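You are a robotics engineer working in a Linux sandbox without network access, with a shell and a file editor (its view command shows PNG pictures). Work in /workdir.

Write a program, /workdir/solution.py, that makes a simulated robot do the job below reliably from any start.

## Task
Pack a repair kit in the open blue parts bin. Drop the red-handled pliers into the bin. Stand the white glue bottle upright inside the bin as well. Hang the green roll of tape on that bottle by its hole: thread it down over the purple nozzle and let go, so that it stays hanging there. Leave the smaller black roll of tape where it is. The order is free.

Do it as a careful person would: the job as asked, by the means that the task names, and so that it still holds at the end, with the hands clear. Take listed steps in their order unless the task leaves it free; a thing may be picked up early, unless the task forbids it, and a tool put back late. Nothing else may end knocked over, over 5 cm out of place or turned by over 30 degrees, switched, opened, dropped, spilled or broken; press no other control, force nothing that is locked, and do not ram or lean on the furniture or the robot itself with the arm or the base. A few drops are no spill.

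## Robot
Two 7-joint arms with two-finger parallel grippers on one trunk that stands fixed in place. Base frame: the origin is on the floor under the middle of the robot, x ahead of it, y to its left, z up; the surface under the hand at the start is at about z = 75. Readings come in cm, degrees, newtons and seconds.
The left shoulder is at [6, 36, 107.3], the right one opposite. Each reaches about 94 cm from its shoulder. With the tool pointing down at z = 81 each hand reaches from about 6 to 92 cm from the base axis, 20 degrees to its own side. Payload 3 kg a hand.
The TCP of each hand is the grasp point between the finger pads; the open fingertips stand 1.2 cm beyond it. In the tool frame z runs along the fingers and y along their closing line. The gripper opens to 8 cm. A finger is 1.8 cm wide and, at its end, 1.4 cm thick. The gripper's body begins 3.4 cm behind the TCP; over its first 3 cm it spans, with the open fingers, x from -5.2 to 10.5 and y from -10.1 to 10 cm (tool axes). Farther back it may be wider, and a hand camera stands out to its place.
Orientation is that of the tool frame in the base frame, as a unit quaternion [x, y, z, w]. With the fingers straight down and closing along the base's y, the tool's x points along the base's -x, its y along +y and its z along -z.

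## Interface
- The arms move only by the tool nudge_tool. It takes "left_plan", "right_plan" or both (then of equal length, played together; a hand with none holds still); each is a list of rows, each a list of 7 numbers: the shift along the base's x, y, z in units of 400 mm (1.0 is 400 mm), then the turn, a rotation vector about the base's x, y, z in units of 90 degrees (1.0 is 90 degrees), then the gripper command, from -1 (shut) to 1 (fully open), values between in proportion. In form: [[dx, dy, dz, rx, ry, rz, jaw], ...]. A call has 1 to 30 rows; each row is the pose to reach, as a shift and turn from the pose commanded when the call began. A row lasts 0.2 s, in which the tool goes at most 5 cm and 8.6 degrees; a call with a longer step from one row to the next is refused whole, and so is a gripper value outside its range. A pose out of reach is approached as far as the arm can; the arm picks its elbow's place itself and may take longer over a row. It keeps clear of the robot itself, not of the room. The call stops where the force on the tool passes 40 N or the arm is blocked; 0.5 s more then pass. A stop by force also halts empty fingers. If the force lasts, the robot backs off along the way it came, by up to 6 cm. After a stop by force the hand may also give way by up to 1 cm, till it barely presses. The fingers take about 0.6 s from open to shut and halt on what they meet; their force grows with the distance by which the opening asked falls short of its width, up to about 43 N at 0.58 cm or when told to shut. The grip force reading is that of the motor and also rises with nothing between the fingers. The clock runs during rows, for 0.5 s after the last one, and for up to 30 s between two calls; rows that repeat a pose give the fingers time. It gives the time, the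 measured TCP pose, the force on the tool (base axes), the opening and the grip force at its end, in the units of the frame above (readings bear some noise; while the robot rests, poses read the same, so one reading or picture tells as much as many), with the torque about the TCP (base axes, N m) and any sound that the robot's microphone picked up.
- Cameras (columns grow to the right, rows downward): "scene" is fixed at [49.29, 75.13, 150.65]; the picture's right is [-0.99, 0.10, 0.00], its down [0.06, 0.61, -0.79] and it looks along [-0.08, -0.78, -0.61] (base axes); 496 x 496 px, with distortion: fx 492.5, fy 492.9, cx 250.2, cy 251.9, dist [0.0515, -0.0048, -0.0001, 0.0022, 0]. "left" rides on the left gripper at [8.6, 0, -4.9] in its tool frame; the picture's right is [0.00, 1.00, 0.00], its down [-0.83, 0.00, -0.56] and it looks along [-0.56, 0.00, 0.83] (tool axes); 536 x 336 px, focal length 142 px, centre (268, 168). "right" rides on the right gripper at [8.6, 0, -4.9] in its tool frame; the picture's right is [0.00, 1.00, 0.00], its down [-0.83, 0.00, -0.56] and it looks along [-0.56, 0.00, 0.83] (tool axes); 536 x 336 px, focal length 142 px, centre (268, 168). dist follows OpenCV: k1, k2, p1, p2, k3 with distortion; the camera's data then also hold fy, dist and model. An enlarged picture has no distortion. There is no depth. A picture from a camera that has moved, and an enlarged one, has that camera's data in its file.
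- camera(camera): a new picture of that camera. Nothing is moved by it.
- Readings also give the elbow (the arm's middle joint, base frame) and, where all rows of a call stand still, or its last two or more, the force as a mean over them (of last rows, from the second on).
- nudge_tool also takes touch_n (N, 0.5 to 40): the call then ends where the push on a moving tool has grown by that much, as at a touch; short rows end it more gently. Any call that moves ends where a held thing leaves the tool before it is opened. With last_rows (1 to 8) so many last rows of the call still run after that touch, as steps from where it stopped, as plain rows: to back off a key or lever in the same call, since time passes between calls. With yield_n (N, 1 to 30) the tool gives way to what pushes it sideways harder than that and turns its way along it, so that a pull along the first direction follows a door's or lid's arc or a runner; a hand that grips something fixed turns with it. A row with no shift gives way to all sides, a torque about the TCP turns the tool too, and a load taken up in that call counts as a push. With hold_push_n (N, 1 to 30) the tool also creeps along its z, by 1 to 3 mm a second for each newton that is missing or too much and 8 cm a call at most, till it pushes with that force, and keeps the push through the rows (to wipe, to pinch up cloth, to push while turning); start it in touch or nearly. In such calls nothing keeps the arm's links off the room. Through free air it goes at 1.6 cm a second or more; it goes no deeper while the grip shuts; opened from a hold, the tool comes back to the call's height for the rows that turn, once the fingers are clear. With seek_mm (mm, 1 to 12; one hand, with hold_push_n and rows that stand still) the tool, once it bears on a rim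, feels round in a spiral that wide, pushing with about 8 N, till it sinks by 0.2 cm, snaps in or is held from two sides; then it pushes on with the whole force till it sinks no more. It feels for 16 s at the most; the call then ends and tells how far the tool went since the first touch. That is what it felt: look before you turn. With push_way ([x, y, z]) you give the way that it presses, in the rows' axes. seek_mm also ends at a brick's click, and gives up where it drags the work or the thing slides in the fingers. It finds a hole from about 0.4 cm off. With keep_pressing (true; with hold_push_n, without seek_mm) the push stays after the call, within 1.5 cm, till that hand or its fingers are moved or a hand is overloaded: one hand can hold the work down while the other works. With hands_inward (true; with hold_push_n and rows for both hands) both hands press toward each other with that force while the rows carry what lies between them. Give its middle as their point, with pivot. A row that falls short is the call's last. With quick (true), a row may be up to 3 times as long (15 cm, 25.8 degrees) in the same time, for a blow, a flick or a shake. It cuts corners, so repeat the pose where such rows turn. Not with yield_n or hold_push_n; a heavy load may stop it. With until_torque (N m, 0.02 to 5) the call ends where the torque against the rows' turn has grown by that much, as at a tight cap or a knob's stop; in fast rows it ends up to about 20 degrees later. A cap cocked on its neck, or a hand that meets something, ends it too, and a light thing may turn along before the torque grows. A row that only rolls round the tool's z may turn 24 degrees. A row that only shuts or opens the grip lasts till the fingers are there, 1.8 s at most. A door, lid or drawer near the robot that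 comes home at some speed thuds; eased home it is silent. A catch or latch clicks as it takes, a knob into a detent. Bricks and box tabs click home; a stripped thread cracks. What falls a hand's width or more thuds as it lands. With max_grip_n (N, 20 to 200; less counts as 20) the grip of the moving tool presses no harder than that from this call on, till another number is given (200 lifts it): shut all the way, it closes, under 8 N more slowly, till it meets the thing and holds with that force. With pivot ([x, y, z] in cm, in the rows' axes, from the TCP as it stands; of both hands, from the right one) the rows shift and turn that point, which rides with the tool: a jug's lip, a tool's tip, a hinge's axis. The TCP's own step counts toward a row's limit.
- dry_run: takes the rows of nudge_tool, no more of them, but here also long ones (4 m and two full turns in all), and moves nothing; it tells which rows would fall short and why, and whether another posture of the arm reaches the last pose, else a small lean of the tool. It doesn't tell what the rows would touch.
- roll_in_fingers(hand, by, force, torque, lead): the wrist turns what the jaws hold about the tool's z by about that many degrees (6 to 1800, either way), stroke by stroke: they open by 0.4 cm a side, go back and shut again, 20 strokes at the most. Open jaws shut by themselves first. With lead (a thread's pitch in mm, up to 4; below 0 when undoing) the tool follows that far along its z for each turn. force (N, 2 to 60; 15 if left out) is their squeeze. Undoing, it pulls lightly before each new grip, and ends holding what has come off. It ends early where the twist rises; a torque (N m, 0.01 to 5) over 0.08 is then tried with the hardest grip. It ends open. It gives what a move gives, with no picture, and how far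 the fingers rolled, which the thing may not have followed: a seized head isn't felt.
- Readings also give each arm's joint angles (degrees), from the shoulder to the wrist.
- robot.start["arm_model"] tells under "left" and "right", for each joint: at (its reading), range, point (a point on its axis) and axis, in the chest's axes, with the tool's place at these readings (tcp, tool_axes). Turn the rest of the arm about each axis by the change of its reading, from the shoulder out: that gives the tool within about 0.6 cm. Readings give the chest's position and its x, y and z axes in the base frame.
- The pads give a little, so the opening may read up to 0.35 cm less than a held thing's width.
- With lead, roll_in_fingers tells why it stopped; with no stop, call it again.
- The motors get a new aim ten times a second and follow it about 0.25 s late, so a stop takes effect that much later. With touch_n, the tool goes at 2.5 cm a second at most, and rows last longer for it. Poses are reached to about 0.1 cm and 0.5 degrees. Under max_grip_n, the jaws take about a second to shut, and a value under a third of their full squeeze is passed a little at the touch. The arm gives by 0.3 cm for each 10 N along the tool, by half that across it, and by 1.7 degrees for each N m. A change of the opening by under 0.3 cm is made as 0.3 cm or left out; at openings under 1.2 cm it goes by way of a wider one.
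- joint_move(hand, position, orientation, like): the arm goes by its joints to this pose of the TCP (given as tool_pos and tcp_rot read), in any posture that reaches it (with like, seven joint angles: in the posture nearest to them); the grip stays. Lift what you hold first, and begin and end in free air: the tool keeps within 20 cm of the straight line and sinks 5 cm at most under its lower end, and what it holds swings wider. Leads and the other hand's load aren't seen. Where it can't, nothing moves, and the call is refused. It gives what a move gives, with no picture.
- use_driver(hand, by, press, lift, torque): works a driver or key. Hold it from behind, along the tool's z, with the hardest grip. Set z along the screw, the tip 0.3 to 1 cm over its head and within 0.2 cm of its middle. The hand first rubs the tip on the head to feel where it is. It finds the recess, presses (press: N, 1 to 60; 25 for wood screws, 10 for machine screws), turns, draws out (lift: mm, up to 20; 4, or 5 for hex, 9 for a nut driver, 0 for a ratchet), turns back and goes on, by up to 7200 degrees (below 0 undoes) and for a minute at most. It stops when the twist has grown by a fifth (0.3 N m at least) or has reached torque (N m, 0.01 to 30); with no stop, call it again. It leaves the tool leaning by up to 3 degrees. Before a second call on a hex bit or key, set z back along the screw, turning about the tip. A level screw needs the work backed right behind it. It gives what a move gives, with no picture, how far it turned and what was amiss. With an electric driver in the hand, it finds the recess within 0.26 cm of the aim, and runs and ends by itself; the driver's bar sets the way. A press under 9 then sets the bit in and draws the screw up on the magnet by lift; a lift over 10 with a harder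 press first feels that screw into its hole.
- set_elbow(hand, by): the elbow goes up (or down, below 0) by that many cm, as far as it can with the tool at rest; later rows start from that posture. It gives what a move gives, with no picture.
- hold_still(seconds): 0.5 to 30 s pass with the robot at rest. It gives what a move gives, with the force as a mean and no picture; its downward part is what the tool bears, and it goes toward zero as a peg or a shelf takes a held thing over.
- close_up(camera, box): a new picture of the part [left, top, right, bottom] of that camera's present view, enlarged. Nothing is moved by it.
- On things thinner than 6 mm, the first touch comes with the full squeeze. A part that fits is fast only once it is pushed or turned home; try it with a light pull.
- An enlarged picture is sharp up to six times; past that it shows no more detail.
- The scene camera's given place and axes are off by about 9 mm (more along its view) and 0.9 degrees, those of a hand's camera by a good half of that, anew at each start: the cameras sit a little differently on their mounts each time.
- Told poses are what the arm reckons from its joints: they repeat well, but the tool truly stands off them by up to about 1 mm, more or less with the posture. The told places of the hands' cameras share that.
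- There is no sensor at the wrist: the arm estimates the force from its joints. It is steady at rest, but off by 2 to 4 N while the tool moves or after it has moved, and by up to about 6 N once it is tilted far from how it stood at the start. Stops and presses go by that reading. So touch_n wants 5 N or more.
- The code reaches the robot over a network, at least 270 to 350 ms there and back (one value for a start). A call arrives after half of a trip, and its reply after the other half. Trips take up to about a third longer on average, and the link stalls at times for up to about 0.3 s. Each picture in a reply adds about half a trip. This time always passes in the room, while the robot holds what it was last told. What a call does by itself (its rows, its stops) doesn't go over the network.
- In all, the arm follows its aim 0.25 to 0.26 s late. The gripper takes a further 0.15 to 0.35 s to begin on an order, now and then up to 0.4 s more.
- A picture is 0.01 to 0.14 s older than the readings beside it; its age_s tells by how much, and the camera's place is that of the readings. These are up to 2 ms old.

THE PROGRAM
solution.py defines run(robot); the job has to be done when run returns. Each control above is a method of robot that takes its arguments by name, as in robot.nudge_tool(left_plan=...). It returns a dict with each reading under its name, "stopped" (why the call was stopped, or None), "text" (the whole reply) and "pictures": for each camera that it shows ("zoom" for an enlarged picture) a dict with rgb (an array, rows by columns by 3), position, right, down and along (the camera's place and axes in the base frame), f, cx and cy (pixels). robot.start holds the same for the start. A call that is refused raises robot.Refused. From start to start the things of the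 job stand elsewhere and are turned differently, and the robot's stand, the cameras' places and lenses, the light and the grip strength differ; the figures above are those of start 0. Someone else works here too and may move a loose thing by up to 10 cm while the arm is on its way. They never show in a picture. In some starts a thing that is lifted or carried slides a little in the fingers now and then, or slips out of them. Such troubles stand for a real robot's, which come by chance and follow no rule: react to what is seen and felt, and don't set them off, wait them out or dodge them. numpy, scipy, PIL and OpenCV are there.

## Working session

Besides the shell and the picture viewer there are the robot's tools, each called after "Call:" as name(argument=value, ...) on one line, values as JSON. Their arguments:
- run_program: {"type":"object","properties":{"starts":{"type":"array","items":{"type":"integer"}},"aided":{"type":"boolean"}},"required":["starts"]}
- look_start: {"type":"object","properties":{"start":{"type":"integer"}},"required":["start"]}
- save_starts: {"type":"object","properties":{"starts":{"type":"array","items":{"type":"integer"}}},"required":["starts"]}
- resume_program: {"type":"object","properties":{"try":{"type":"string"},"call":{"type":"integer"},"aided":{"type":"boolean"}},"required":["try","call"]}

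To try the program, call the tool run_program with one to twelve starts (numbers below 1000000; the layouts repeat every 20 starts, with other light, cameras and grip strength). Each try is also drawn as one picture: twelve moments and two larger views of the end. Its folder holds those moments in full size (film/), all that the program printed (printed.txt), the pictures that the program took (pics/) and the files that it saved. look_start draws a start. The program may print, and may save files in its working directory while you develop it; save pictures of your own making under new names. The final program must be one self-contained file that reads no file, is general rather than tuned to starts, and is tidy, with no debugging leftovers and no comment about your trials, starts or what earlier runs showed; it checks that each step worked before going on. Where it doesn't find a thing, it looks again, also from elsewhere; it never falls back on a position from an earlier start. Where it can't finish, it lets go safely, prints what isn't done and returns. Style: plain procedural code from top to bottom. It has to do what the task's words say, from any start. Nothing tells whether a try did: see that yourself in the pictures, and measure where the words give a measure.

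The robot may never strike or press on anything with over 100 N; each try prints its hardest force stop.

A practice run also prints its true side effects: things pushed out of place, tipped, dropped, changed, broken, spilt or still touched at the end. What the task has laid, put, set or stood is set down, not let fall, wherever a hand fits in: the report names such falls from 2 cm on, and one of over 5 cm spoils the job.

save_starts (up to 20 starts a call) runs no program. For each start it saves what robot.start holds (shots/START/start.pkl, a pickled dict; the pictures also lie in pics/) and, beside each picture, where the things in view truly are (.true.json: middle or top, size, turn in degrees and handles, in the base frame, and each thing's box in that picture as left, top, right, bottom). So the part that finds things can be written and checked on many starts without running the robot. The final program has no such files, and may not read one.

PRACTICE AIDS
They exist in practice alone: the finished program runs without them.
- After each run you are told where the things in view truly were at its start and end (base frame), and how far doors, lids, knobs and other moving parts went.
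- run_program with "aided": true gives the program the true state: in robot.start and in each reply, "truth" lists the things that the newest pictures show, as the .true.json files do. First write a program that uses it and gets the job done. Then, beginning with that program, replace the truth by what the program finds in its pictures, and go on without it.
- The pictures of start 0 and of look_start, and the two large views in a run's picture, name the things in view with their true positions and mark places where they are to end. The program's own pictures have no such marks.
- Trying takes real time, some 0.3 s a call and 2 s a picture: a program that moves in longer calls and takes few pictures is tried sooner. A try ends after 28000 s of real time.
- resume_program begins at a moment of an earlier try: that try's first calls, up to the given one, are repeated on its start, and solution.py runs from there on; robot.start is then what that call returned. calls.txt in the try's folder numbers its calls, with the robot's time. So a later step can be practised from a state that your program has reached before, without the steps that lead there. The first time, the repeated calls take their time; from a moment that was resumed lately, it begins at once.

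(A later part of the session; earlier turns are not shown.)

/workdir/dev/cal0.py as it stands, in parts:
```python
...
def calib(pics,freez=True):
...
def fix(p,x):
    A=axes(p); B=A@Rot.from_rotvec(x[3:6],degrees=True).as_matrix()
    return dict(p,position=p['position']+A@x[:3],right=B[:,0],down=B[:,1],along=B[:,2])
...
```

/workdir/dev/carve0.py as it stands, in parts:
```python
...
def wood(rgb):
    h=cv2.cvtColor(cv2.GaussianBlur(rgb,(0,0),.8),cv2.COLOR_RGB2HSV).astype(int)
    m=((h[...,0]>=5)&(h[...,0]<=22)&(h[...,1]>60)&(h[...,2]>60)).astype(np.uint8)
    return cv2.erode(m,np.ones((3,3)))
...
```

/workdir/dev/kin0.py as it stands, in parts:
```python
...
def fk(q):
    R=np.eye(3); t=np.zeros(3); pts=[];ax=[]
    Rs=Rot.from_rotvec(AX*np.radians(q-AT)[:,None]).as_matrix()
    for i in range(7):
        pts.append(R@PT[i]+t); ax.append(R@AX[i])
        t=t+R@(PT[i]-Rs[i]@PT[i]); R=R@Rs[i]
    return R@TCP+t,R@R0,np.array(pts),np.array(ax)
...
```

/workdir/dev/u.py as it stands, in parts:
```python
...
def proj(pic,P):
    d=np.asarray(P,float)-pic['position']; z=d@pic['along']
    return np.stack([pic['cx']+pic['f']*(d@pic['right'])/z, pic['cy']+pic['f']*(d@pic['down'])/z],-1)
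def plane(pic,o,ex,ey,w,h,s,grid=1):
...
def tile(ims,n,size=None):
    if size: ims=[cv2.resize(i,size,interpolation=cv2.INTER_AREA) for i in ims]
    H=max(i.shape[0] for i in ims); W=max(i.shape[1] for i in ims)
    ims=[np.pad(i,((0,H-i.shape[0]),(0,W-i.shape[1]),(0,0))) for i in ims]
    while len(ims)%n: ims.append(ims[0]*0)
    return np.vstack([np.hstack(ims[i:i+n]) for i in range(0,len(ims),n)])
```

View /tmp/a.png

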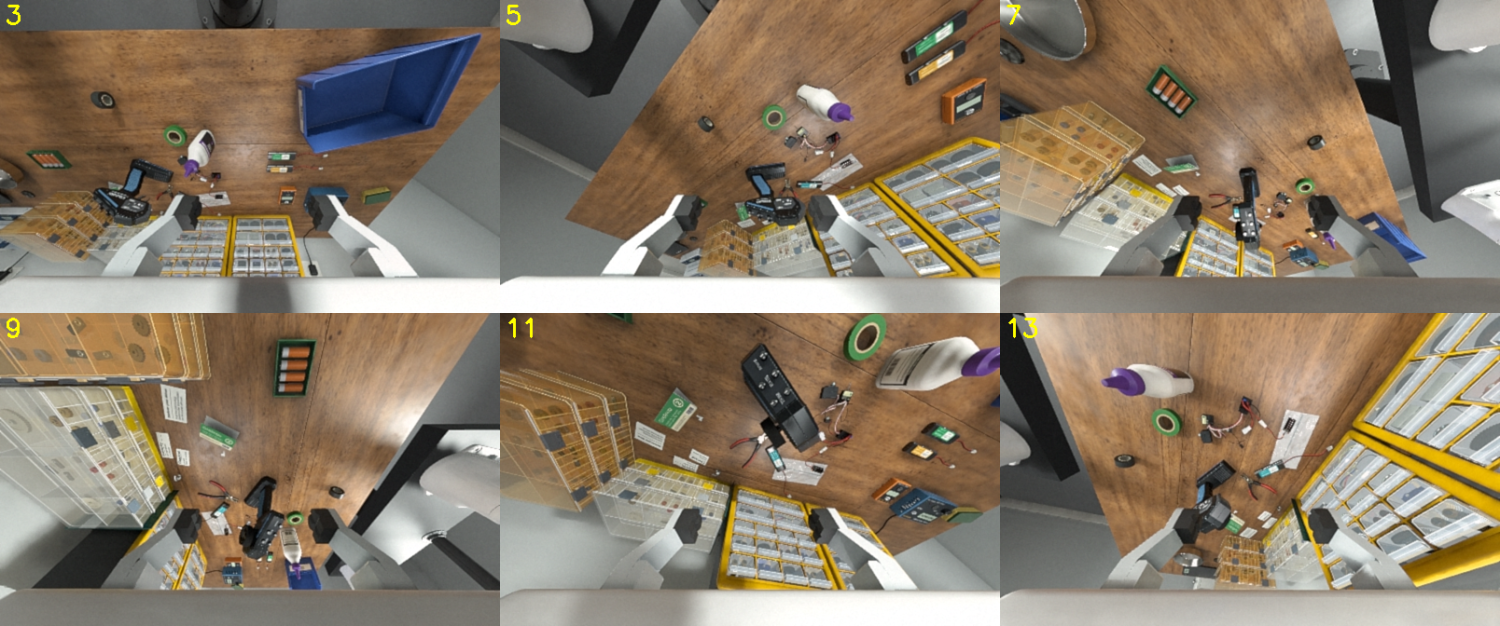

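```bash
cd /workdir; cat > dev/lg.py <<'E'
import sys; sys.path.insert(0,'/workdir/dev')
from cal0 import *
import os
def load(run):
    """list of (index, picture, state, truth) with calibrated cameras"""
    L=pickle.load(open(f'/workdir/runs/{run}/log.pkl','rb')); S={}; T={}; out=[]
    for i,(n,kw,r) in enumerate(L):
        S.update({k:v for k,v in r.items() if k not in('pictures','truth')})
        for t in r.get('truth') or []:
            if t['name'] not in T or ('centre' in t) or 'centre' not in T[t['name']]: T[t['name']]=t
        if n in('camera','close_up'):
            p=list(r['pictures'].values())[0]; p={k:(np.array(v) if k in('position','right','down','along') else v) for k,v in p.items()}
            out.append((i,p,dict(S),dict(T)))
    f=f'/workdir/runs/{run}/cal.npy'
    if not os.path.exists(f): np.save(f,calib([o[1] for o in out if o[1]['f']<150][:6],False)[0])
    x=np.load(f)
    return [(i,fix(p,x),s,t) for i,p,s,t in out]
E
python3 - <<'E'
import sys; sys.path.insert(0,'dev')
from lg import *
ims=[]
for s in (0,3,7):
    O=load(f'005_start{s}')
    Z=[o for o in O if o[1]['f']>150][:2]
    for i,p,S,T in Z:
        c=np.array(T['pliers']['centre']); o=[c[0]-79.9+80,c[1]+31.6-34,75.8]
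        ims.append(plane(p,o,[1,0,0],[0,-1,0],20,16,26,1))
cv2.imwrite('/tmp/a.png',tile([ims[k] for k in (0,2,4,1,3,5)],3))
E
```

```text
(no output)
```

View /tmp/a.png

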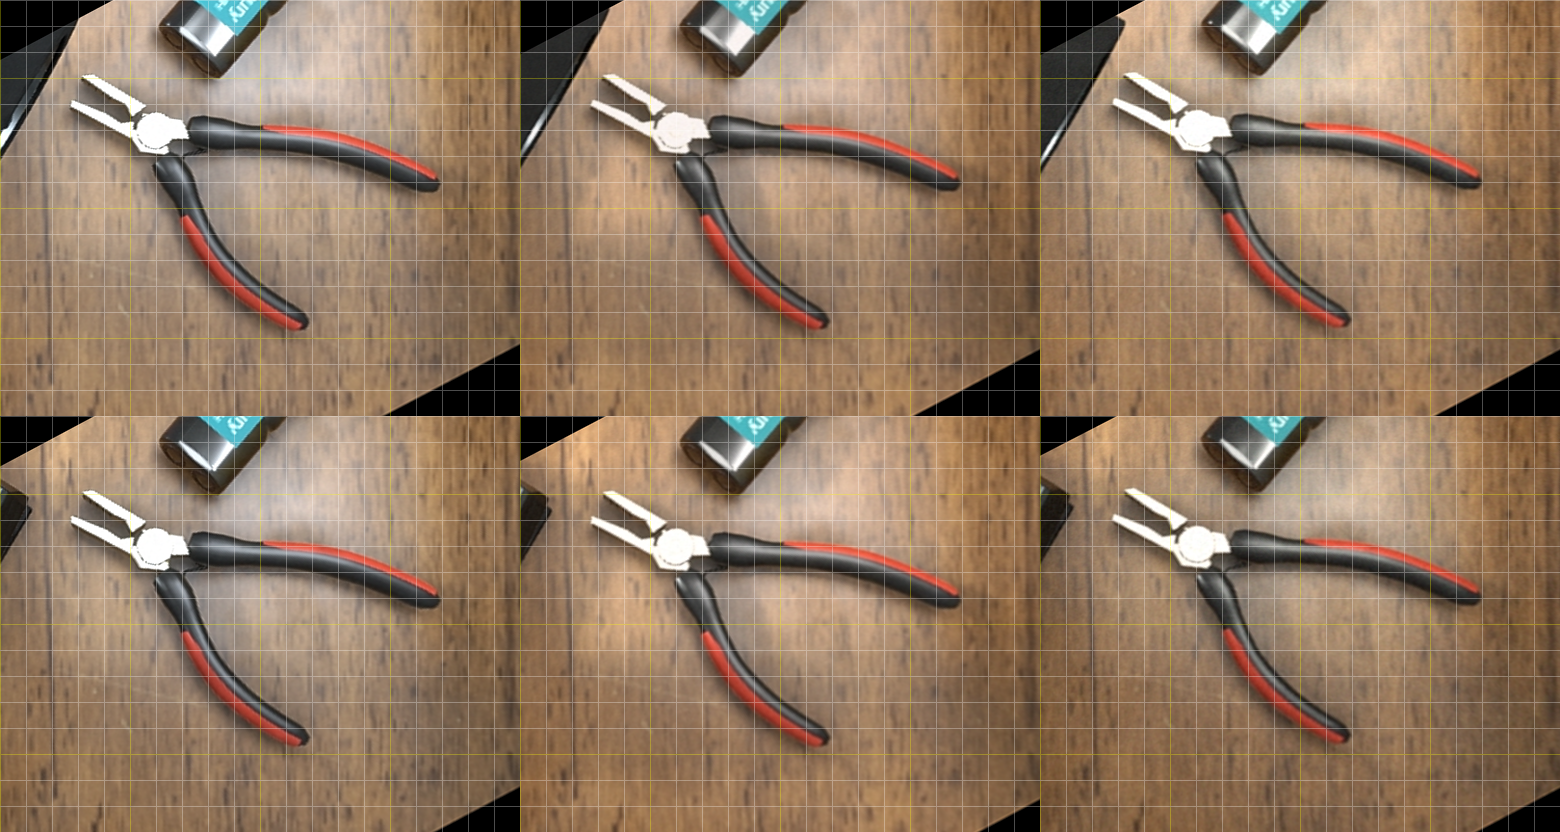

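```bash
cd /workdir; cat > dev/kin3.py <<'E'
from kin0 import *
import glob
np.set_printoptions(precision=1,suppress=True,linewidth=150)
print(PT,AX.round(2),LIM,sep='\n')
rows=[]
for run in sorted(glob.glob('runs/005_start[0-9]')):
    L=pickle.load(open(run+'/log.pkl','rb'))
    for i,(n,kw,r) in enumerate(L):
        if n=='nudge_tool':
            q=np.array(r['right_joint angles']); a,R,pts,ax=fk(q)
            S=pts[1]; W=pts[5]; E=pts[3]
            d=W-S; n_=np.cross([0,0,1],d); n_/=np.linalg.norm(n_)
            up=np.cross(d/np.linalg.norm(d),n_)
            sw=np.degrees(np.arctan2((E-S)@n_,(E-S)@up))
            u=W-(a-20.7*R[:,2]); az=np.degrees(np.arctan2(a[1]+36,a[0]-6))
            rows.append([*a,np.linalg.norm(E-S),np.linalg.norm(W-E),np.linalg.norm(d),sw,np.linalg.norm(u),(np.degrees(np.arctan2(-u[1],-u[0]))-az+180)%360-180,*q,np.degrees(np.arcsin(ax[4][2])),np.degrees(np.arcsin(((W-E)/np.linalg.norm(W-E))[2]))])
rows=np.array(rows); print(rows[:50:2]); print(np.percentile(rows,[0,5,50,95,100],axis=0))
E
python3 dev/kin3.py
```

```text
[[  6.  -36.  107.3]
 [  6.  -36.  107.3]
 [ -8.2 -36.  135.5]
 [ -0.8 -35.3 139.2]
 [ 38.2 -32.6 136.5]
 [ 38.2 -32.6 136.5]
 [ 47.  -32.  125.8]]
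[[ 0.   0.   1. ]
 [ 0.   1.   0. ]
 [-0.5  0.   0.9]
 [-0.1  1.  -0. ]
 [ 1.   0.1 -0.3]
 [-0.1  1.  -0. ]
 [-0.  -0.  -1. ]]
[[-164.  164.]
 [ -99.   99.]
 [-164.  164.]
 [   6.  174.]
 [-164.  164.]
 [ -33.  179.]
 [-209.  119.]]
[[  47.   -32.   115.8   32.7   39.3   43.6    2.9    8.8   -2.     0.   -26.7    4.7  132.7    2.2   73.9    3.6  -16.1   -4. ]
 [  45.   -18.1  106.    32.7   39.3   39.2    8.3    8.8   -6.8    3.4  -21.3   20.2  141.5    8.5   58.6   58.   -31.1  -19.1]
 [  68.1  -51.9  104.1   32.7   39.3   57.9    5.9    8.8   -4.     2.    18.2  -18.4   99.8    6.3   62.9 -108.6  -27.   -14.9]
 [  69.9   -7.8  104.    32.7   39.3   63.5   13.2    8.8   -7.4   43.5   30.7  -25.5   82.9   13.5   69.5   86.5  -20.5   -8.7]
 [  77.5  -42.2   89.9   32.7   39.3   65.8   16.8    8.8  -14.7    8.7   47.6  -23.    74.6   28.    70.2   41.5  -28.4  -16.9]
 [  77.5  -35.3   76.5   32.7   39.3   68.6   12.2    8.8  -17.9    3.4   64.8  -13.4   61.8   35.7   73.2   41.7  -35.1  -23.3]
 [  77.5  -36.2   79.8   32.7   39.3   68.3   12.2    8.8  -17.     3.    61.2  -13.9   63.3   34.9   75.4   41.8  -32.9  -21.1]
 [  73.5  -43.2  102.9   32.7   39.3   61.6   14.7    8.8   -8.8   19.    28.5  -30.9   89.3   15.2   66.9   47.   -23.5  -11.8]
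 [  42.6   11.9  101.9   32.7   39.3   53.7    0.7    8.8   -0.8   55.5   12.2   -3.1  110.5    1.1   57.4   -0.1  -32.7  -20.6]
 [  44.6   17.8   85.8   32.7   39.3   59.2    0.7    8.8   -0.5   55.3   37.1   -1.1   96.3    0.9   51.5    1.5  -43.4  -31.3]
 [  44.5   17.8   91.9   32.7   39.3   57.7    0.5    8.8   -0.1   55.2   29.3   -0.9  100.4    0.3   50.7    1.9  -39.7  -27.6]
 [  53.   -16.9  103.    32.7   39.3   45.2   -1.2    8.8    0.8   37.4   -4.2  -15.2  129.6   -1.1   54.8   23.5  -35.5  -23.4]
 [  53.   -16.8   89.6   32.7   39.3   42.     3.2    8.8   -3.7   41.6    9.8  -19.   136.     5.3   34.6   18.4  -55.1  -43.1]
 [  53.1  -17.    92.9   32.7   39.3   42.5    1.9    8.8   -2.2   41.5    5.7  -19.4  135.     3.    39.8   19.8  -50.3  -38.2]
 [  40.9    7.7  104.1   32.7   39.3   50.2    0.2    8.8   -0.5   54.4    3.5   -3.2  118.8    0.7   57.5  -34.9  -32.3  -20.2]
 [  41.     7.5   90.    32.7   39.3   47.2    1.8    8.8   -1.8   57.6   15.9   -6.4  125.3    2.6   39.2  -36.6  -51.1  -39. ]
 [  40.8    7.5  103.1   32.7   39.3   49.8    0.4    8.8   -0.3   56.7    4.    -5.5  119.7    0.5   56.4  -35.1  -33.7  -21.6]
 [  38.5  -25.9   86.    32.7   39.3   25.4   -5.6    8.8   11.    50.6   -9.3  -37.5  166.7  -15.9   21.4  -62.   -68.6  -56.7]
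 [  38.4  -25.8   76.7   32.7   39.3   28.8    3.6    8.8  -33.5   40.6   16.6  -12.   160.6   45.3    4.7 -106.5  -85.4  -74.4]
 [  38.4  -25.8   82.    32.7   39.3   25.6    1.9    8.8   -5.9   62.8    2.8  -42.8  166.3    8.7   11.7  -78.4  -78.2  -66.2]
 [  41.     7.6  101.    32.7   39.3   49.2    1.7    8.8   -1.5   66.9    5.9  -16.   120.9    2.1   53.4  -10.4  -36.6  -24.4]
 [  41.     7.5   92.5   32.7   39.3   47.4    4.5    8.8   -4.6   69.7   13.9  -18.7  124.8    6.6   42.2  -13.2  -47.8  -35.7]
 [  41.     7.6   90.    32.7   39.3   47.2    5.     8.8   -5.5   68.9   16.7  -17.7  125.2    8.    39.2  -14.5  -50.9  -38.8]
 [  60.2  -34.   119.5   32.7   39.3   56.     0.     8.8    0.     2.2   -3.8   -0.1  104.8    0.    78.9    2.   -11.     1.1]
 [  45.1  -18.1  106.    32.7   39.3   39.3    5.3    8.8   -4.6   10.3  -20.2   13.5  141.3    5.7   58.4   60.1  -31.5  -19.4]]
[[  30.8  -52.1   76.5   32.7   39.3   21.4 -179.6    8.8  -61.2  -80.   -98.7  -82.1   24.1  -50.5    4.7 -150.9  -85.4  -74.4]
 [  32.   -43.2   76.8   32.7   39.3   26.4   -9.4    8.8  -43.   -49.3  -50.7  -42.1   63.3   -9.7   18.5 -110.1  -71.5  -59.9]
 [  45.   -14.2   93.    32.7   39.3   49.7    3.4    8.8   -3.2   44.2   13.3  -16.8  119.8    4.7   55.8   11.8  -34.8  -23. ]
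 [  77.5   19.8  106.1   32.7   39.3   68.3   47.6    8.8    7.8   74.    61.6   49.4  165.    59.5   83.5   59.5  -11.    -2.2]
 [  84.    35.3  119.5   32.7   39.3   71.9   97.3    8.8   33.2  103.9   81.7  112.4  173.7   99.2  100.3   86.5    9.9   11.9]]
```

```bash
cd /workdir; cat > dev/carve1.py <<'E'
from lg import *
from scipy import ndimage
import time
O=load(sys.argv[1]); W=[o[1] for o in O if o[1]['f']<150][:6]
s=3; X0,Y0,NX,NY=20,-80,90,130
gx,gy=np.meshgrid(X0+(np.arange(NX*s)+.5)/s,Y0+(np.arange(NY*s)+.5)/s,indexing='ij'); G=np.stack([gx,gy,gx*0+75],-1)
ims=[];hp=[];val=[];wood=[]
for p in W:
    uv=proj(p,G).astype(np.float32); z=(G-p['position'])@p['along']
    ok=(z>1)&(uv[...,0]>1)&(uv[...,0]<535)&(uv[...,1]>1)&(uv[...,1]<285)
    im=cv2.remap(p['rgb'],uv[...,0]-.5,uv[...,1]-.5,cv2.INTER_LINEAR)*ok[...,None]; ims.append(im)
    g=np.log(im.astype(np.float32).mean(2)+10); h=cv2.GaussianBlur(g,(0,0),1)-cv2.GaussianBlur(g,(0,0),3)
    hs=cv2.cvtColor(im,cv2.COLOR_RGB2HSV); w=cv2.inRange(hs,(5,50,35),(22,175,255))>0
    hp.append(np.clip(h,-.04,.04)*ok); val.append(ok); wood.append(w)
B=lambda a:cv2.GaussianBlur(a,(0,0),5)
out=[]
for i in range(6):
    n=np.max([B(hp[i]*hp[j])/np.sqrt(B(hp[i]**2)*B(hp[j]**2)+1e-9) for j in range(6) if j!=i],0)
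    v=ims[i].copy(); v[(n>.55)&wood[i]]=v[(n>.55)&wood[i]]//2+np.array([0,100,0],np.uint8); out.append(v[::-1,::-1,::-1])
cv2.imwrite('/tmp/a.png',cv2.resize(tile(out,3),None,fx=1.35,fy=1.35))
E
python3 dev/carve1.py 005_start0
```

```text
(no output)
```

View /tmp/a.png

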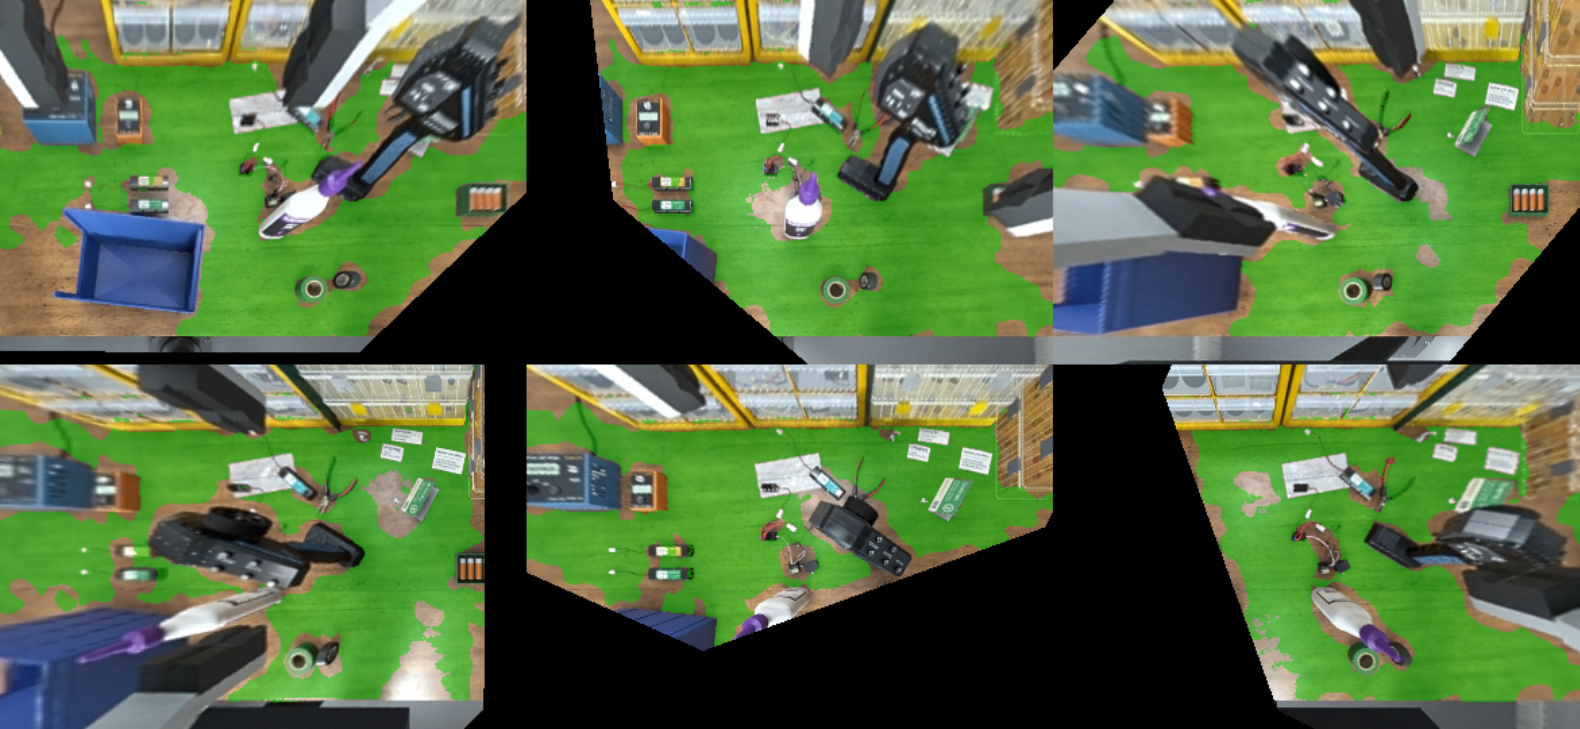

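```bash
mkdir -p /workdir/src; cd /workdir; cat > src/a_head.py <<'E'
"""Pack the repair kit: pliers into the bin, glue bottle upright in it, green tape over its nozzle.

The right arm does the work and its hand camera does the seeing. Units are cm and degrees in the
base frame. A hand pose is [x, y, z, yaw, pitch, roll]: with all angles 0 the fingers point down and
the camera faces ahead. The place of a thing is a 4 x 4 matrix.
"""
import itertools

import cv2
import numpy as np
from scipy import ndimage
from scipy.optimize import least_squares
from scipy.spatial.transform import Rotation

TABLE = 75.0
BIN_FLOOR = TABLE + 0.4
TRAVEL = TABLE + 30
FINGERS_DOWN = np.diag([-1.0, 1.0, -1.0])
SURVEY = [[42, 8, 108, 0, 0, 0], [45, -18, 106, -40, 0, 0], [48, -48, 105, 50, 0, 0],
          [68, -52, 105, 90, 0, 0], [72, -30, 106, 20, 0, 0], [70, -8, 105, -70, 0, 0]]

now = {}
known = {}


# ---------------------------------------------------------------- geometry

def grid(*values):
    return np.array(list(itertools.product(*values)), float)


def rotation(angles):
    return Rotation.from_euler('ZYX', angles, degrees=True).as_matrix()


def frame(position, turn=np.eye(3)):
    place = np.eye(4)
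    place[:3, :3], place[:3, 3] = turn, position
    return place


def apply(place, points):
    return np.asarray(points) @ place[:3, :3].T + place[:3, 3]


def heading(vector):
    return np.degrees(np.arctan2(vector[..., 1], vector[..., 0]))


def wrap(angle, period=360):
    return (angle + period / 2) % period - period / 2


def tilt(place):
    return np.degrees(np.arccos(np.clip(place[2, 2], -1, 1)))


def unit(vectors):
    return vectors / (np.linalg.norm(vectors, axis=-1, keepdims=True) + 1e-9)


def circle(radius, z, count=24):
    angle = np.arange(count) * 2 * np.pi / count
    return np.c_[radius * np.cos(angle), radius * np.sin(angle), np.full(count, z)]


def beads(start, end, count):
    return np.linspace(start, end, count)


E
cat > src/b_see.py <<'E'
# ---------------------------------------------------------------- what the things look like

# Hue, its tolerance, least and most saturation, least value (OpenCV's HSV).
COLOURS = {'wood': (15, 9, 45, 175, 35), 'blue': (109, 10, 80, 255, 25), 'purple': (136, 15, 60, 255, 50),
           'green': (59, 26, 60, 255, 30), 'red': (178, 9, 100, 255, 45)}

# The bin's frame lies in the middle of its foot, x along its length toward the low wall.
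BIN_HALF, BIN_HEIGHT = np.array([11.65, 7.4]), 12.5
BIN_FOOT = grid([-11.3, 11.3], [-7.1, 7.1], [0])
BIN_RIM = grid([-11.65, 11.65], [-7.4, 7.4], [BIN_HEIGHT])
BIN_PIECES = [np.r_[BIN_FOOT, (BIN_FOOT + BIN_RIM) / 2]] + [
    np.r_[BIN_FOOT[side], BIN_RIM[side]] for side in ([0, 1], [0, 2], [1, 3])]

# The bottle's frame lies in the middle of its cap, z toward the tip; the tape's in its middle.
CAP_HEIGHT, CAP_WIDTH, TIP = 13.9, 2.87, 3.6
TAPE_WIDTH, TAPE_HALF, TAPE_CORE = 6.2, 0.95, 2.05
CAP_PIECES = [np.r_[circle(CAP_WIDTH / 2, -0.9), circle(CAP_WIDTH / 2, 0.9)],
              np.r_[circle(0.7, 0.9), circle(0.28, TIP)]]
TAPE_PIECES = [np.r_[circle(TAPE_WIDTH / 2, -TAPE_HALF, 36), circle(TAPE_WIDTH / 2, TAPE_HALF, 36)]]

# Colour, convex pieces of that colour, and the ways to rest as (height, yaw, pitch).
SOLIDS = {
    'bin': ('blue', BIN_PIECES, grid([TABLE], range(0, 360, 20), [0])),
    'bottle': ('purple', CAP_PIECES, np.r_[grid([TABLE + CAP_HEIGHT], [0], [0]),
                                           grid([TABLE + 2.1], range(0, 360, 30), [90])]),
    'tape': ('green', TAPE_PIECES, np.r_[grid([TABLE + TAPE_HALF, BIN_FLOOR + CAP_HEIGHT], [0], [0]),
                                         grid([TABLE + TAPE_WIDTH / 2], range(0, 180, 30), [90])]),
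}

# The pliers' frame lies in their pivot: middle lines of the two handles and of their red strips.
HANDLES = np.array([[[1.8, -0.1], [3.0, -0.2], [4.3, -0.25], [5.65, -0.35], [7.0, -0.6], [8.35, -1.1], [10.2, -1.85]],
                    [[0.6, -1.5], [1.1, -2.4], [1.6, -3.4], [2.2, -4.4], [3.05, -5.5], [4.2, -6.45], [5.3, -7.15]]])
STRIPS = np.array([[4.9, 0.06], [5.85, -0.04], [7.0, -0.27], [8.35, -0.73], [9.7, -1.35],
                   [1.45, -3.75], [1.9, -4.6], [2.85, -5.7], [4.05, -6.7], [5.1, -7.25]])
PLIERS_OUTLINE = np.array([[-3.0, 1.0, 0], [-2.5, 2.1, 0], [0, 0, 0], [4.3, 0, 0], [7.5, -0.5, 0], [10.9, -2.1, 0],
                           [1.2, -3.5, 0], [3.0, -5.8, 0], [5.8, -7.5, 0]])
PLIERS_MIDDLE = np.array([3.5, -2.0, 0])


# ---------------------------------------------------------------- pictures

def prepare(shot):
    """A picture with its colour masks and its camera's place, corrected for how the camera sits."""
    told = frame(shot['position'], np.column_stack([shot['right'], shot['down'], shot['along']]))
    rgb = np.ascontiguousarray(shot['rgb'])
    hue, saturation, value = np.moveaxis(cv2.cvtColor(cv2.GaussianBlur(rgb, (0, 0), 0.7), cv2.COLOR_RGB2HSV), 2, 0)
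    picture = {'rgb': rgb, 'told': told, 'camera': told @ known['mount'], 'f': shot['f'],
               'centre': np.array([shot['cx'], shot['cy']]), 'size': np.array(rgb.shape[1::-1])}
    for name, (middle, tolerance, palest, deepest, darkest) in COLOURS.items():
        picture[name] = ((abs(wrap(hue - float(middle), 180)) <= tolerance) & (saturation >= palest)
                         & (saturation <= deepest) & (value >= darkest)).astype(np.uint8)
    picture['value'] = value
    return picture


def project(picture, points):
    local = (np.asarray(points) - picture['camera'][:3, 3]) @ picture['camera'][:3, :3]
    return picture['centre'] + picture['f'] * local[..., :2] / np.maximum(local[..., 2:], 0.3)


def on_plane(picture, pixels, z):
    flat = (np.asarray(pixels) - picture['centre']) / picture['f']
    rays = np.insert(flat, 2, 1, axis=-1) @ picture['camera'][:3, :3].T
    origin = picture['camera'][:3, 3]
    return origin + rays * (z - origin[2]) / np.minimum(rays[..., 2:], -1e-3)


def sample(picture, layer, points):
    """The layer's values where these points show; 0 outside the picture."""
    pixels = np.clip(project(picture, points) + 1, 0, picture['size'] + 1).astype(int)
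    return np.pad(layer, 1)[pixels[..., 1], pixels[..., 0]]


def pixels_per_cm(picture, point):
    return picture['f'] / max((point - picture['camera'][:3, 3]) @ picture['camera'][:3, 2], 1)


def table_features(picture):
    """SIFT features of the picture laid flat on the table: their places, rays and descriptors."""
    scale, half = 5, 32
    middle = picture['camera'][:2, 3] + 12 * picture['camera'][:2, 2]
    steps = (np.arange(2 * half * scale) + 0.5) / scale - half
    x, y = np.meshgrid(middle[0] + steps, middle[1] + steps)
    pixels = project(picture, np.stack([x, y, np.full_like(x, TABLE)], -1)).astype(np.float32) - 0.5
    flat = cv2.remap(cv2.cvtColor(picture['rgb'], cv2.COLOR_RGB2GRAY), pixels, None, cv2.INTER_CUBIC)
    keys, descriptors = cv2.SIFT_create(1500, contrastThreshold=0.015).detectAndCompute(flat, None)
    places = middle + (np.array([key.pt for key in keys]) + 0.5) / scale - half
    rays = apply(np.linalg.inv(picture['camera']), np.insert(places, 2, TABLE, axis=1))
    return places, rays, descriptors


def calibrate(pictures):
    """Find how the camera sits on its mount: marks on the table must lie alike in all pictures."""
    features = [table_features(picture) for picture in pictures]
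    views, rays = [], []
    for (i, a), (j, b) in itertools.combinations(enumerate(features), 2):
        for best, second in cv2.BFMatcher().knnMatch(a[2], b[2], k=2):
            if (best.distance < 0.75 * second.distance
                    and np.linalg.norm(a[0][best.queryIdx] - b[0][best.trainIdx]) < 3):
                views.append((i, j))
                rays.append((a[1][best.queryIdx], b[1][best.trainIdx]))
    told, rays = np.array([picture['told'] for picture in pictures])[np.array(views)], np.array(rays)

    def mismatch(x):
        cameras = told @ frame(x[:3], rotation(x[3:]))
        origins, ways = cameras[..., :3, 3], np.einsum('nkij,nkj->nki', cameras[..., :3, :3], rays)
        hits = origins + ways * (TABLE - origins[..., 2:]) / ways[..., 2:]
        return np.r_[(hits[:, 0, :2] - hits[:, 1, :2]).ravel(), 0.05 * x]

    x = np.zeros(6)
    for scale in (0.3, 0.07):
        x = least_squares(mismatch, x, loss='cauchy', f_scale=scale).x
    known['mount'] = frame(x[:3], rotation(x[3:]))
    for picture in pictures:
        picture['camera'] = picture['told'] @ known['mount']


# ---------------------------------------------------------------- finding the bin, the bottle and the tape

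def blobs(picture, name):
    """Labels, sizes and middles of the patches in the thing's colour, with glints filled in."""
    if name not in picture:
        mask = picture[SOLIDS[name][0]].copy()
        for contour in cv2.findContours(mask, cv2.RETR_EXTERNAL, cv2.CHAIN_APPROX_NONE)[0]:
            if name != 'tape':
                cv2.drawContours(mask, [contour], 0, 1, -1)
        _, labels, stats, middles = cv2.connectedComponentsWithStats(mask)
        picture[name] = labels, stats[:, cv2.CC_STAT_AREA], middles + 0.5
    return picture[name]


def outlines(picture, name, place):
    """The convex pieces of a thing as polygons in the picture, and those of its holes."""
    def polygon(points):
        pixels = project(picture, apply(place, points))
        return pixels[cv2.convexHull(pixels.astype(np.float32), returnPoints=False)[:, 0]]

    near_face = np.sign((picture['camera'][:3, 3] - place[:3, 3]) @ place[:3, 2]) * TAPE_HALF
    holes = [circle(TAPE_CORE, near_face, 36)] if name == 'tape' else []
    return [polygon(piece) for piece in SOLIDS[name][1]], [polygon(hole) for hole in holes]


def match(picture, name, place):
    """The patches that the thing's silhouette touches, and how well they agree with it (0 to 1)."""
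    labels, areas, _ = blobs(picture, name)
    drawn = np.zeros(labels.shape, np.uint8)
    for polygons, paint in zip(outlines(picture, name, place), (1, 0)):
        for polygon in polygons:
            cv2.fillConvexPoly(drawn, np.round(8 * (polygon - 0.5)).astype(np.int32), paint, shift=3)
    shared = np.bincount(labels[drawn > 0], minlength=len(areas))
    touched = shared > 0.15 * areas
    touched[0] = False
    return touched, shared[touched].sum() / (shared.sum() + (areas - shared)[touched].sum() + 8)


def likeness(pictures, name, place):
    return np.mean(sorted(match(picture, name, place)[1] for picture in pictures)[-2:])


def edge_distance(polygon, pixels):
    """How far the pixels lie outside a convex polygon; below 0 inside."""
    normals = unit((np.roll(polygon, -1, 0) - polygon)[:, ::-1] * [1, -1])
    return (pixels @ normals.T - (polygon * normals).sum(1)).max(1)


def fit(pictures, name, guess, free):
    """Move a guess till its silhouettes lie on the edges seen. Unless free, it keeps height and tilt."""
    edges = []
    for picture in pictures:
        touched, score = match(picture, name, guess)
        if score > 0.15:
            mask = touched[blobs(picture, name)[0]].astype(np.uint8)
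            pixels = np.concatenate(cv2.findContours(mask, cv2.RETR_LIST, cv2.CHAIN_APPROX_NONE)[0])[:, 0] + 0.5
            pixels = pixels[((pixels > 2) & (pixels < picture['size'] - 2)).all(1)]
            edges.append((picture, pixels[::len(pixels) // 200 + 1], pixels_per_cm(picture, guess[:3, 3])))
    if not edges:
        return guess
    steps = np.diag([1, 1, 1, 10, 10, 10])[[0, 1, 2, 3, 4, 5] if free else [0, 1, 3]]

    def moved(x):
        change = x @ steps
        return frame(guess[:3, 3] + change[:3], rotation(change[3:]) @ guess[:3, :3])

    def misfit(x):
        gaps, place = [0.02 * x], moved(x)
        for picture, pixels, scale in edges:
            pieces, holes = outlines(picture, name, place)
            gap = np.min([edge_distance(piece, pixels) for piece in pieces], 0)
            for hole in holes:
                gap = np.maximum(gap, -edge_distance(hole, pixels))
            gaps.append((gap + 0.5) / scale)
        return np.concatenate(gaps)

    x = np.zeros(len(steps))
    for scale in (1.5, 0.2) if name == 'bin' else (0.3, 0.05):
        x = least_squares(misfit, x, loss='cauchy', f_scale=scale, max_nfev=25, xtol=1e-3, ftol=1e-4).x
    return moved(x)


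def find_solid(pictures, name):
    """Try each way to rest on each patch of the thing's colour; gives the best place and its likeness."""
    guesses = []
    for picture in pictures:
        _, areas, middles = blobs(picture, name)
        for index in np.argsort(-areas[1:])[:1 if name == 'bin' else 6] + 1:
            for z, yaw, pitch in SOLIDS[name][2] if areas[index] > 15 else []:
                spot = on_plane(picture, middles[index], z + (BIN_HEIGHT / 2 if name == 'bin' else 0))
                guess = frame([spot[0], spot[1], z], rotation([yaw, pitch, 0]))
                guesses.append((match(picture, name, guess)[1], guess))
    guesses = [guess for _, guess in sorted(guesses, key=lambda item: -item[0])[:30]]
    guesses.sort(key=lambda guess: -likeness(pictures, name, guess))
    places = [fit(pictures, name, guess, False) for guess in guesses[:5]]
    return max(((place, likeness(pictures, name, place)) for place in places),
               key=lambda item: item[1], default=(None, 0))


# ---------------------------------------------------------------- finding the pliers

def pliers_points(poses, flat, z):
    """Points of the pliers' outline for poses (x, y, yaw, side up)."""
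    own = flat[:, 0] + 1j * flat[:, 1] * poses[:, 3:4]
    spots = poses[:, 0:1] + 1j * poses[:, 1:2] + own * np.exp(1j * np.radians(poses[:, 2:3]))
    return np.stack([spots.real, spots.imag, np.full(spots.shape, z)], -1)


def find_pliers(picture, floor=TABLE):
    """Search for two dark handles with red strips lying on that floor; gives their place and likeness."""
    z = floor + 0.6
    red = on_plane(picture, np.argwhere(picture['red'])[:, ::-1] + 0.5, z)
    red = np.unique(np.round(red[np.linalg.norm(red - picture['camera'][:3, 3], axis=1) < 60, :2]), axis=0)
    if len(red) < 4:
        return None, 0
    ground = picture['wood' if floor == TABLE else 'blue']
    ground = ground * (picture['value'] > 0.45 * np.median(picture['value'][ground > 0])) * (1 - picture['red'])
    layers = [cv2.GaussianBlur(layer.astype(np.float32), (0, 0), 0.15 * pixels_per_cm(picture, np.r_[red.mean(0), z]))
              for layer in (picture['red'], 1 - ground, ground)]
    across = unit(np.gradient(HANDLES, axis=1)[..., ::-1] * [1, -1])
    body = np.r_[HANDLES + 0.2 * across, HANDLES - 0.2 * across].reshape(-1, 2)
    beside = np.r_[HANDLES + 0.95 * across, HANDLES - 0.95 * across][:, 1:].reshape(-1, 2)

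    def score(poses):
        strips, handles, margins = (sample(picture, layer, pliers_points(poses, flat, z)).mean(1)
                                    for layer, flat in zip(layers, (STRIPS, body, beside)))
        return 0.5 * strips + 0.5 * (handles + margins - 1)

    turns = grid([0], [0], range(0, 360, 8), [1, -1])
    turns = np.concatenate([turns - np.insert(pliers_points(turns, STRIPS[[k]], 0)[:, 0], 3, 0, axis=1) for k in (2, 7)])
    poses = (np.c_[red, 0 * red][::len(red) // 200 + 1, None] + turns).reshape(-1, 4)
    for step, keep in ((0.4, 150), (0.25, 30), (0.15, 8), (0.08, 4), (0.05, 2)):
        poses = poses[np.argsort(-score(poses))[:keep]]
        poses = (poses[:, None] + step * grid([-1, 0, 1], [-1, 0, 1], [-10, -5, 0, 5, 10], [0])).reshape(-1, 4)
    scores = score(poses)
    x, y, yaw, side = poses[scores.argmax()]
    return frame([x, y, z], rotation([yaw, 0, 90 - 90 * side])), scores.max()


E
cat > dev/t1.py <<'E'
import sys,pickle,time,numpy as np
exec(open('src/a_head.py').read()+open('src/b_see.py').read())
np.set_printoptions(precision=2,suppress=True,linewidth=150)
def load(run):
    L=pickle.load(open(f'/workdir/runs/{run}/log.pkl','rb')); S={}; T={}; out={}
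    known['mount']=np.eye(4)
    for i,(n,kw,r) in enumerate(L):
        S.update({k:v for k,v in r.items() if k not in('pictures','truth')})
        for t in r.get('truth') or []:
            if t['name'] not in T or ('centre' in t) or 'centre' not in T[t['name']]: T[t['name']]=t
        if n in('camera','close_up'): out[i]=(list(r['pictures'].values())[0],dict(S),dict(T))
    W=[prepare(o[0]) for o in out.values() if o[0]['f']<150][:6]
    calibrate(W)
    return W,out
if __name__=='__main__':
  for s in sys.argv[1:]:
    t=time.time(); W,O=load(f'005_start{s}'); T=list(O.values())[5][2]; print(s,'cal %.1fs'%(time.time()-t))
    for name,tn,dz in (('bin','parts bin',0),('bottle','glue bottle',5.2),('tape','insulating tape',0)):
        t=time.time(); P,q=find_solid(W,name); c=np.array(T[tn].get('centre') or T[tn]['top'])+[0,0,dz]
        print('  ',name,P[:3,3]-c,'q %.2f'%q,'yaw %.0f'%wrap(heading(P[:3,0])-T[tn]['yaw']+90) if name=='bin' else 'tilt %.0f'%tilt(P),'%.1fs'%(time.time()-t),np.array([match(p,name,P)[1] for p in W]))
    out=[];t=time.time()
    for i in [k for k in O if k<24]:
        P,q=find_pliers(prepare(O[i][0])); c=np.array(O[i][2]['pliers']['centre'])
        out.append('%d:%.2f'%(i,q)+('' if P is None else '(%.1f %.1f %.0f %d)'%(*(P[:2,3]-c[:2]-[-4,.6]),heading(P[:3,0]),P[2,2])))
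    print('  ',*out,'%.1fs'%(time.time()-t))
E
python3 dev/t1.py 0 1 2 3
```

```text
0 cal 1.2s
   bin [-0.    0.66 -6.2 ] q 0.95 yaw 0 0.4s [0.93 0.78 0.79 0.69 0.96 0.  ]
   bottle [-0.06  0.04  0.  ] q 0.85 tilt 0 0.3s [0.74 0.81 0.11 0.74 0.89 0.81]
   tape [-0.05 -0.03  0.05] q 0.86 tilt 0 0.3s [0.88 0.84 0.77 0.7  0.   0.81]
   3:0.30(-14.0 20.3 -0 1) 5:0.79(0.2 0.1 -2 0) 7:0.64(0.0 0.1 -2 0) 9:0.66(-0.1 0.0 -1 1) 11:0.80(0.0 -0.1 0 1) 13:0.72(0.2 0.3 -3 0) 15:0.77(-0.1 -0.3 3 1) 16:0.78(-0.1 -0.2 2 0) 18:0.70(-0.1 -0.0 1 1) 19:0.73(-0.1 -0.0 1 1) 21:0.80(0.0 0.2 -1 1) 23:0.67(-0.1 -0.0 0 1) 0.8s
1 cal 0.9s
   bin [-0.28  0.25 -6.2 ] q 0.98 yaw 1 0.4s [0.97 0.83 0.65 0.6  0.98 0.77]
   bottle [ 0.06 -0.01  0.  ] q 0.83 tilt 0 0.2s [0.8  0.86 0.32 0.65 0.   0.76]
   tape [0.04 0.05 0.05] q 0.86 tilt 0 0.3s [0.88 0.82 0.84 0.57 0.   0.83]
   3:0.27(-1.2 17.2 152 1) 5:0.34(1.5 16.1 157 1) 7:0.48(0.2 0.3 -2 1) 9:0.50(0.1 -0.1 -63 -1) 11:0.49(0.0 -0.1 2 1) 13:0.78(0.2 -0.1 1 1) 15:0.78(0.0 0.0 1 1) 16:0.80(0.0 -0.2 2 1) 18:0.78(0.2 -0.1 1 1) 19:0.76(-0.1 -0.3 3 1) 21:0.76(0.0 -0.1 1 1) 23:0.66(0.1 -0.3 2 1) 0.7s
2 cal 1.0s
   bin [-0.13  0.15 -6.2 ] q 0.97 yaw 0 0.4s [0.96 0.91 0.72 0.68 0.97 0.84]
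   bottle [ 0.07 -0.06  0.  ] q 0.82 tilt 0 0.2s [0.84 0.79 0.78 0.   0.   0.74]
   tape [0.04 0.08 0.05] q 0.88 tilt 0 0.4s [0.9  0.87 0.85 0.66 0.   0.31]
   3:0.38(-1.8 16.6 -152 1) 5:0.49(0.1 0.4 -4 1) 7:0.46(0.0 0.6 -2 1) 9:0.50(0.3 0.3 -4 1) 11:0.48(0.1 -0.1 1 1) 13:0.74(0.2 0.2 -2 1) 15:0.47(0.3 -1.4 8 1) 16:0.55(0.1 -0.1 1 1) 18:0.50(-0.2 -0.2 3 0) 19:0.55(-0.2 -0.1 2 1) 21:0.59(1.1 2.3 -36 1) 23:0.35(1.2 2.2 -36 1) 0.7s
3 cal 0.9s
   bin [ 0.07 -0.05 -6.2 ] q 0.68 yaw 0 0.3s [0.94 0.   0.36 0.41 0.39 0.  ]
   bottle [-0.05  0.01  0.  ] q 0.80 tilt 0 0.2s [0.71 0.79 0.47 0.63 0.81 0.77]
   tape [-0.04 -0.    0.05] q 0.81 tilt 0 0.3s [0.76 0.8  0.61 0.51 0.81 0.77]
   3:0.22(-1.8 17.6 154 1) 5:0.45(-0.0 0.1 -0 1) 7:0.43(-0.2 0.2 -2 1) 9:0.51(0.3 0.3 -2 0) 11:0.80(-0.1 0.1 0 0) 13:0.78(0.3 0.4 -3 1) 15:0.87(-0.1 0.1 -0 1) 16:0.91(0.0 -0.0 1 1) 18:0.88(-0.0 0.1 -0 1) 19:0.88(-0.1 0.1 0 1) 21:0.84(-0.0 -0.0 0 1) 23:0.71(0.0 -0.1 1 1) 0.7s
```

```bash
cd /workdir; cat > dev/t2.py <<'E'
exec(open('dev/t1.py').read().split("if __name__")[0])
sys.path.insert(0,'dev'); from u import tile
def draw(p,name,P):
    im=cv2.resize(p['rgb'][:,:,::-1],None,fx=2,fy=2,interpolation=cv2.INTER_CUBIC)
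    for polys in outlines(p,name,P):
        for q in polys: cv2.polylines(im,[np.round(16*q-4).astype(np.int32)],True,(0,255,255),1,cv2.LINE_AA,3)
    return im
if __name__=='__main__':
    W,O=load('005_start0'); ims=[]
    P,q=find_solid(W,'bin'); ims.append(draw(W[0],'bin',P))
    Z=[i for i in O if O[i][0]['f']>150]; print(Z)
    p=prepare(O[Z[2]][0]); P,q=find_solid([p],'bin'); print(P[:3,3],q,O[Z[2]][2]['parts bin']); ims.append(draw(p,'bin',P))
    p=prepare(O[Z[3]][0]); P,q=find_solid([p],'bottle'); print(P[:3,3],q,O[Z[3]][2]['glue bottle']); ims.append(draw(p,'bottle',P))
    p=prepare(O[Z[6]][0]); P,q=find_solid([p],'tape'); print(P[:3,3],q,O[Z[6]][2]['insulating tape']); ims.append(draw(p,'tape',P))
    W,O=load('005_start2'); p=prepare(O[16][0]); ims.append(cv2.resize(p['rgb'][:,:,::-1],None,fx=2,fy=2)); ims.append(cv2.resize(np.dstack([p['wood']*0,p['wood']*150,p['red']*255]),None,fx=2,fy=2))
    cv2.imwrite('/tmp/a.png',tile(ims,2,(750,470)))
E
python3 dev/t2.py
```

```text
[16, 19, 44, 47, 50, 68, 71, 74, 87, 90, 99]
[41.61 14.74 75.  ] 0.9637976627143223 {'name': 'parts bin', 'centre': [41.7, 14.8, 81.2], 'size': [15.0, 23.5, 12.5], 'yaw': 174.0, 'tilt': 0, 'foot_top_z': [75.0, 87.5], 'handles': [[43.0, 26.2, 81.5]]}
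[ 53.04 -16.91  88.9 ] 0.9666666666666667 {'name': 'glue bottle', 'centre': [53.0, -16.9, 83.7], 'size': [6.6, 4.2, 17.5], 'yaw': -92.0, 'tilt': 0, 'foot_top_z': [75.0, 92.5]}
[ 38.33 -25.8   75.95] 0.972134912959381 {'name': 'insulating tape', 'centre': [38.4, -25.8, 75.9], 'size': [6.2, 6.2, 1.9], 'yaw': -34.0, 'tilt': 0, 'foot_top_z': [75.0, 76.9]}
```

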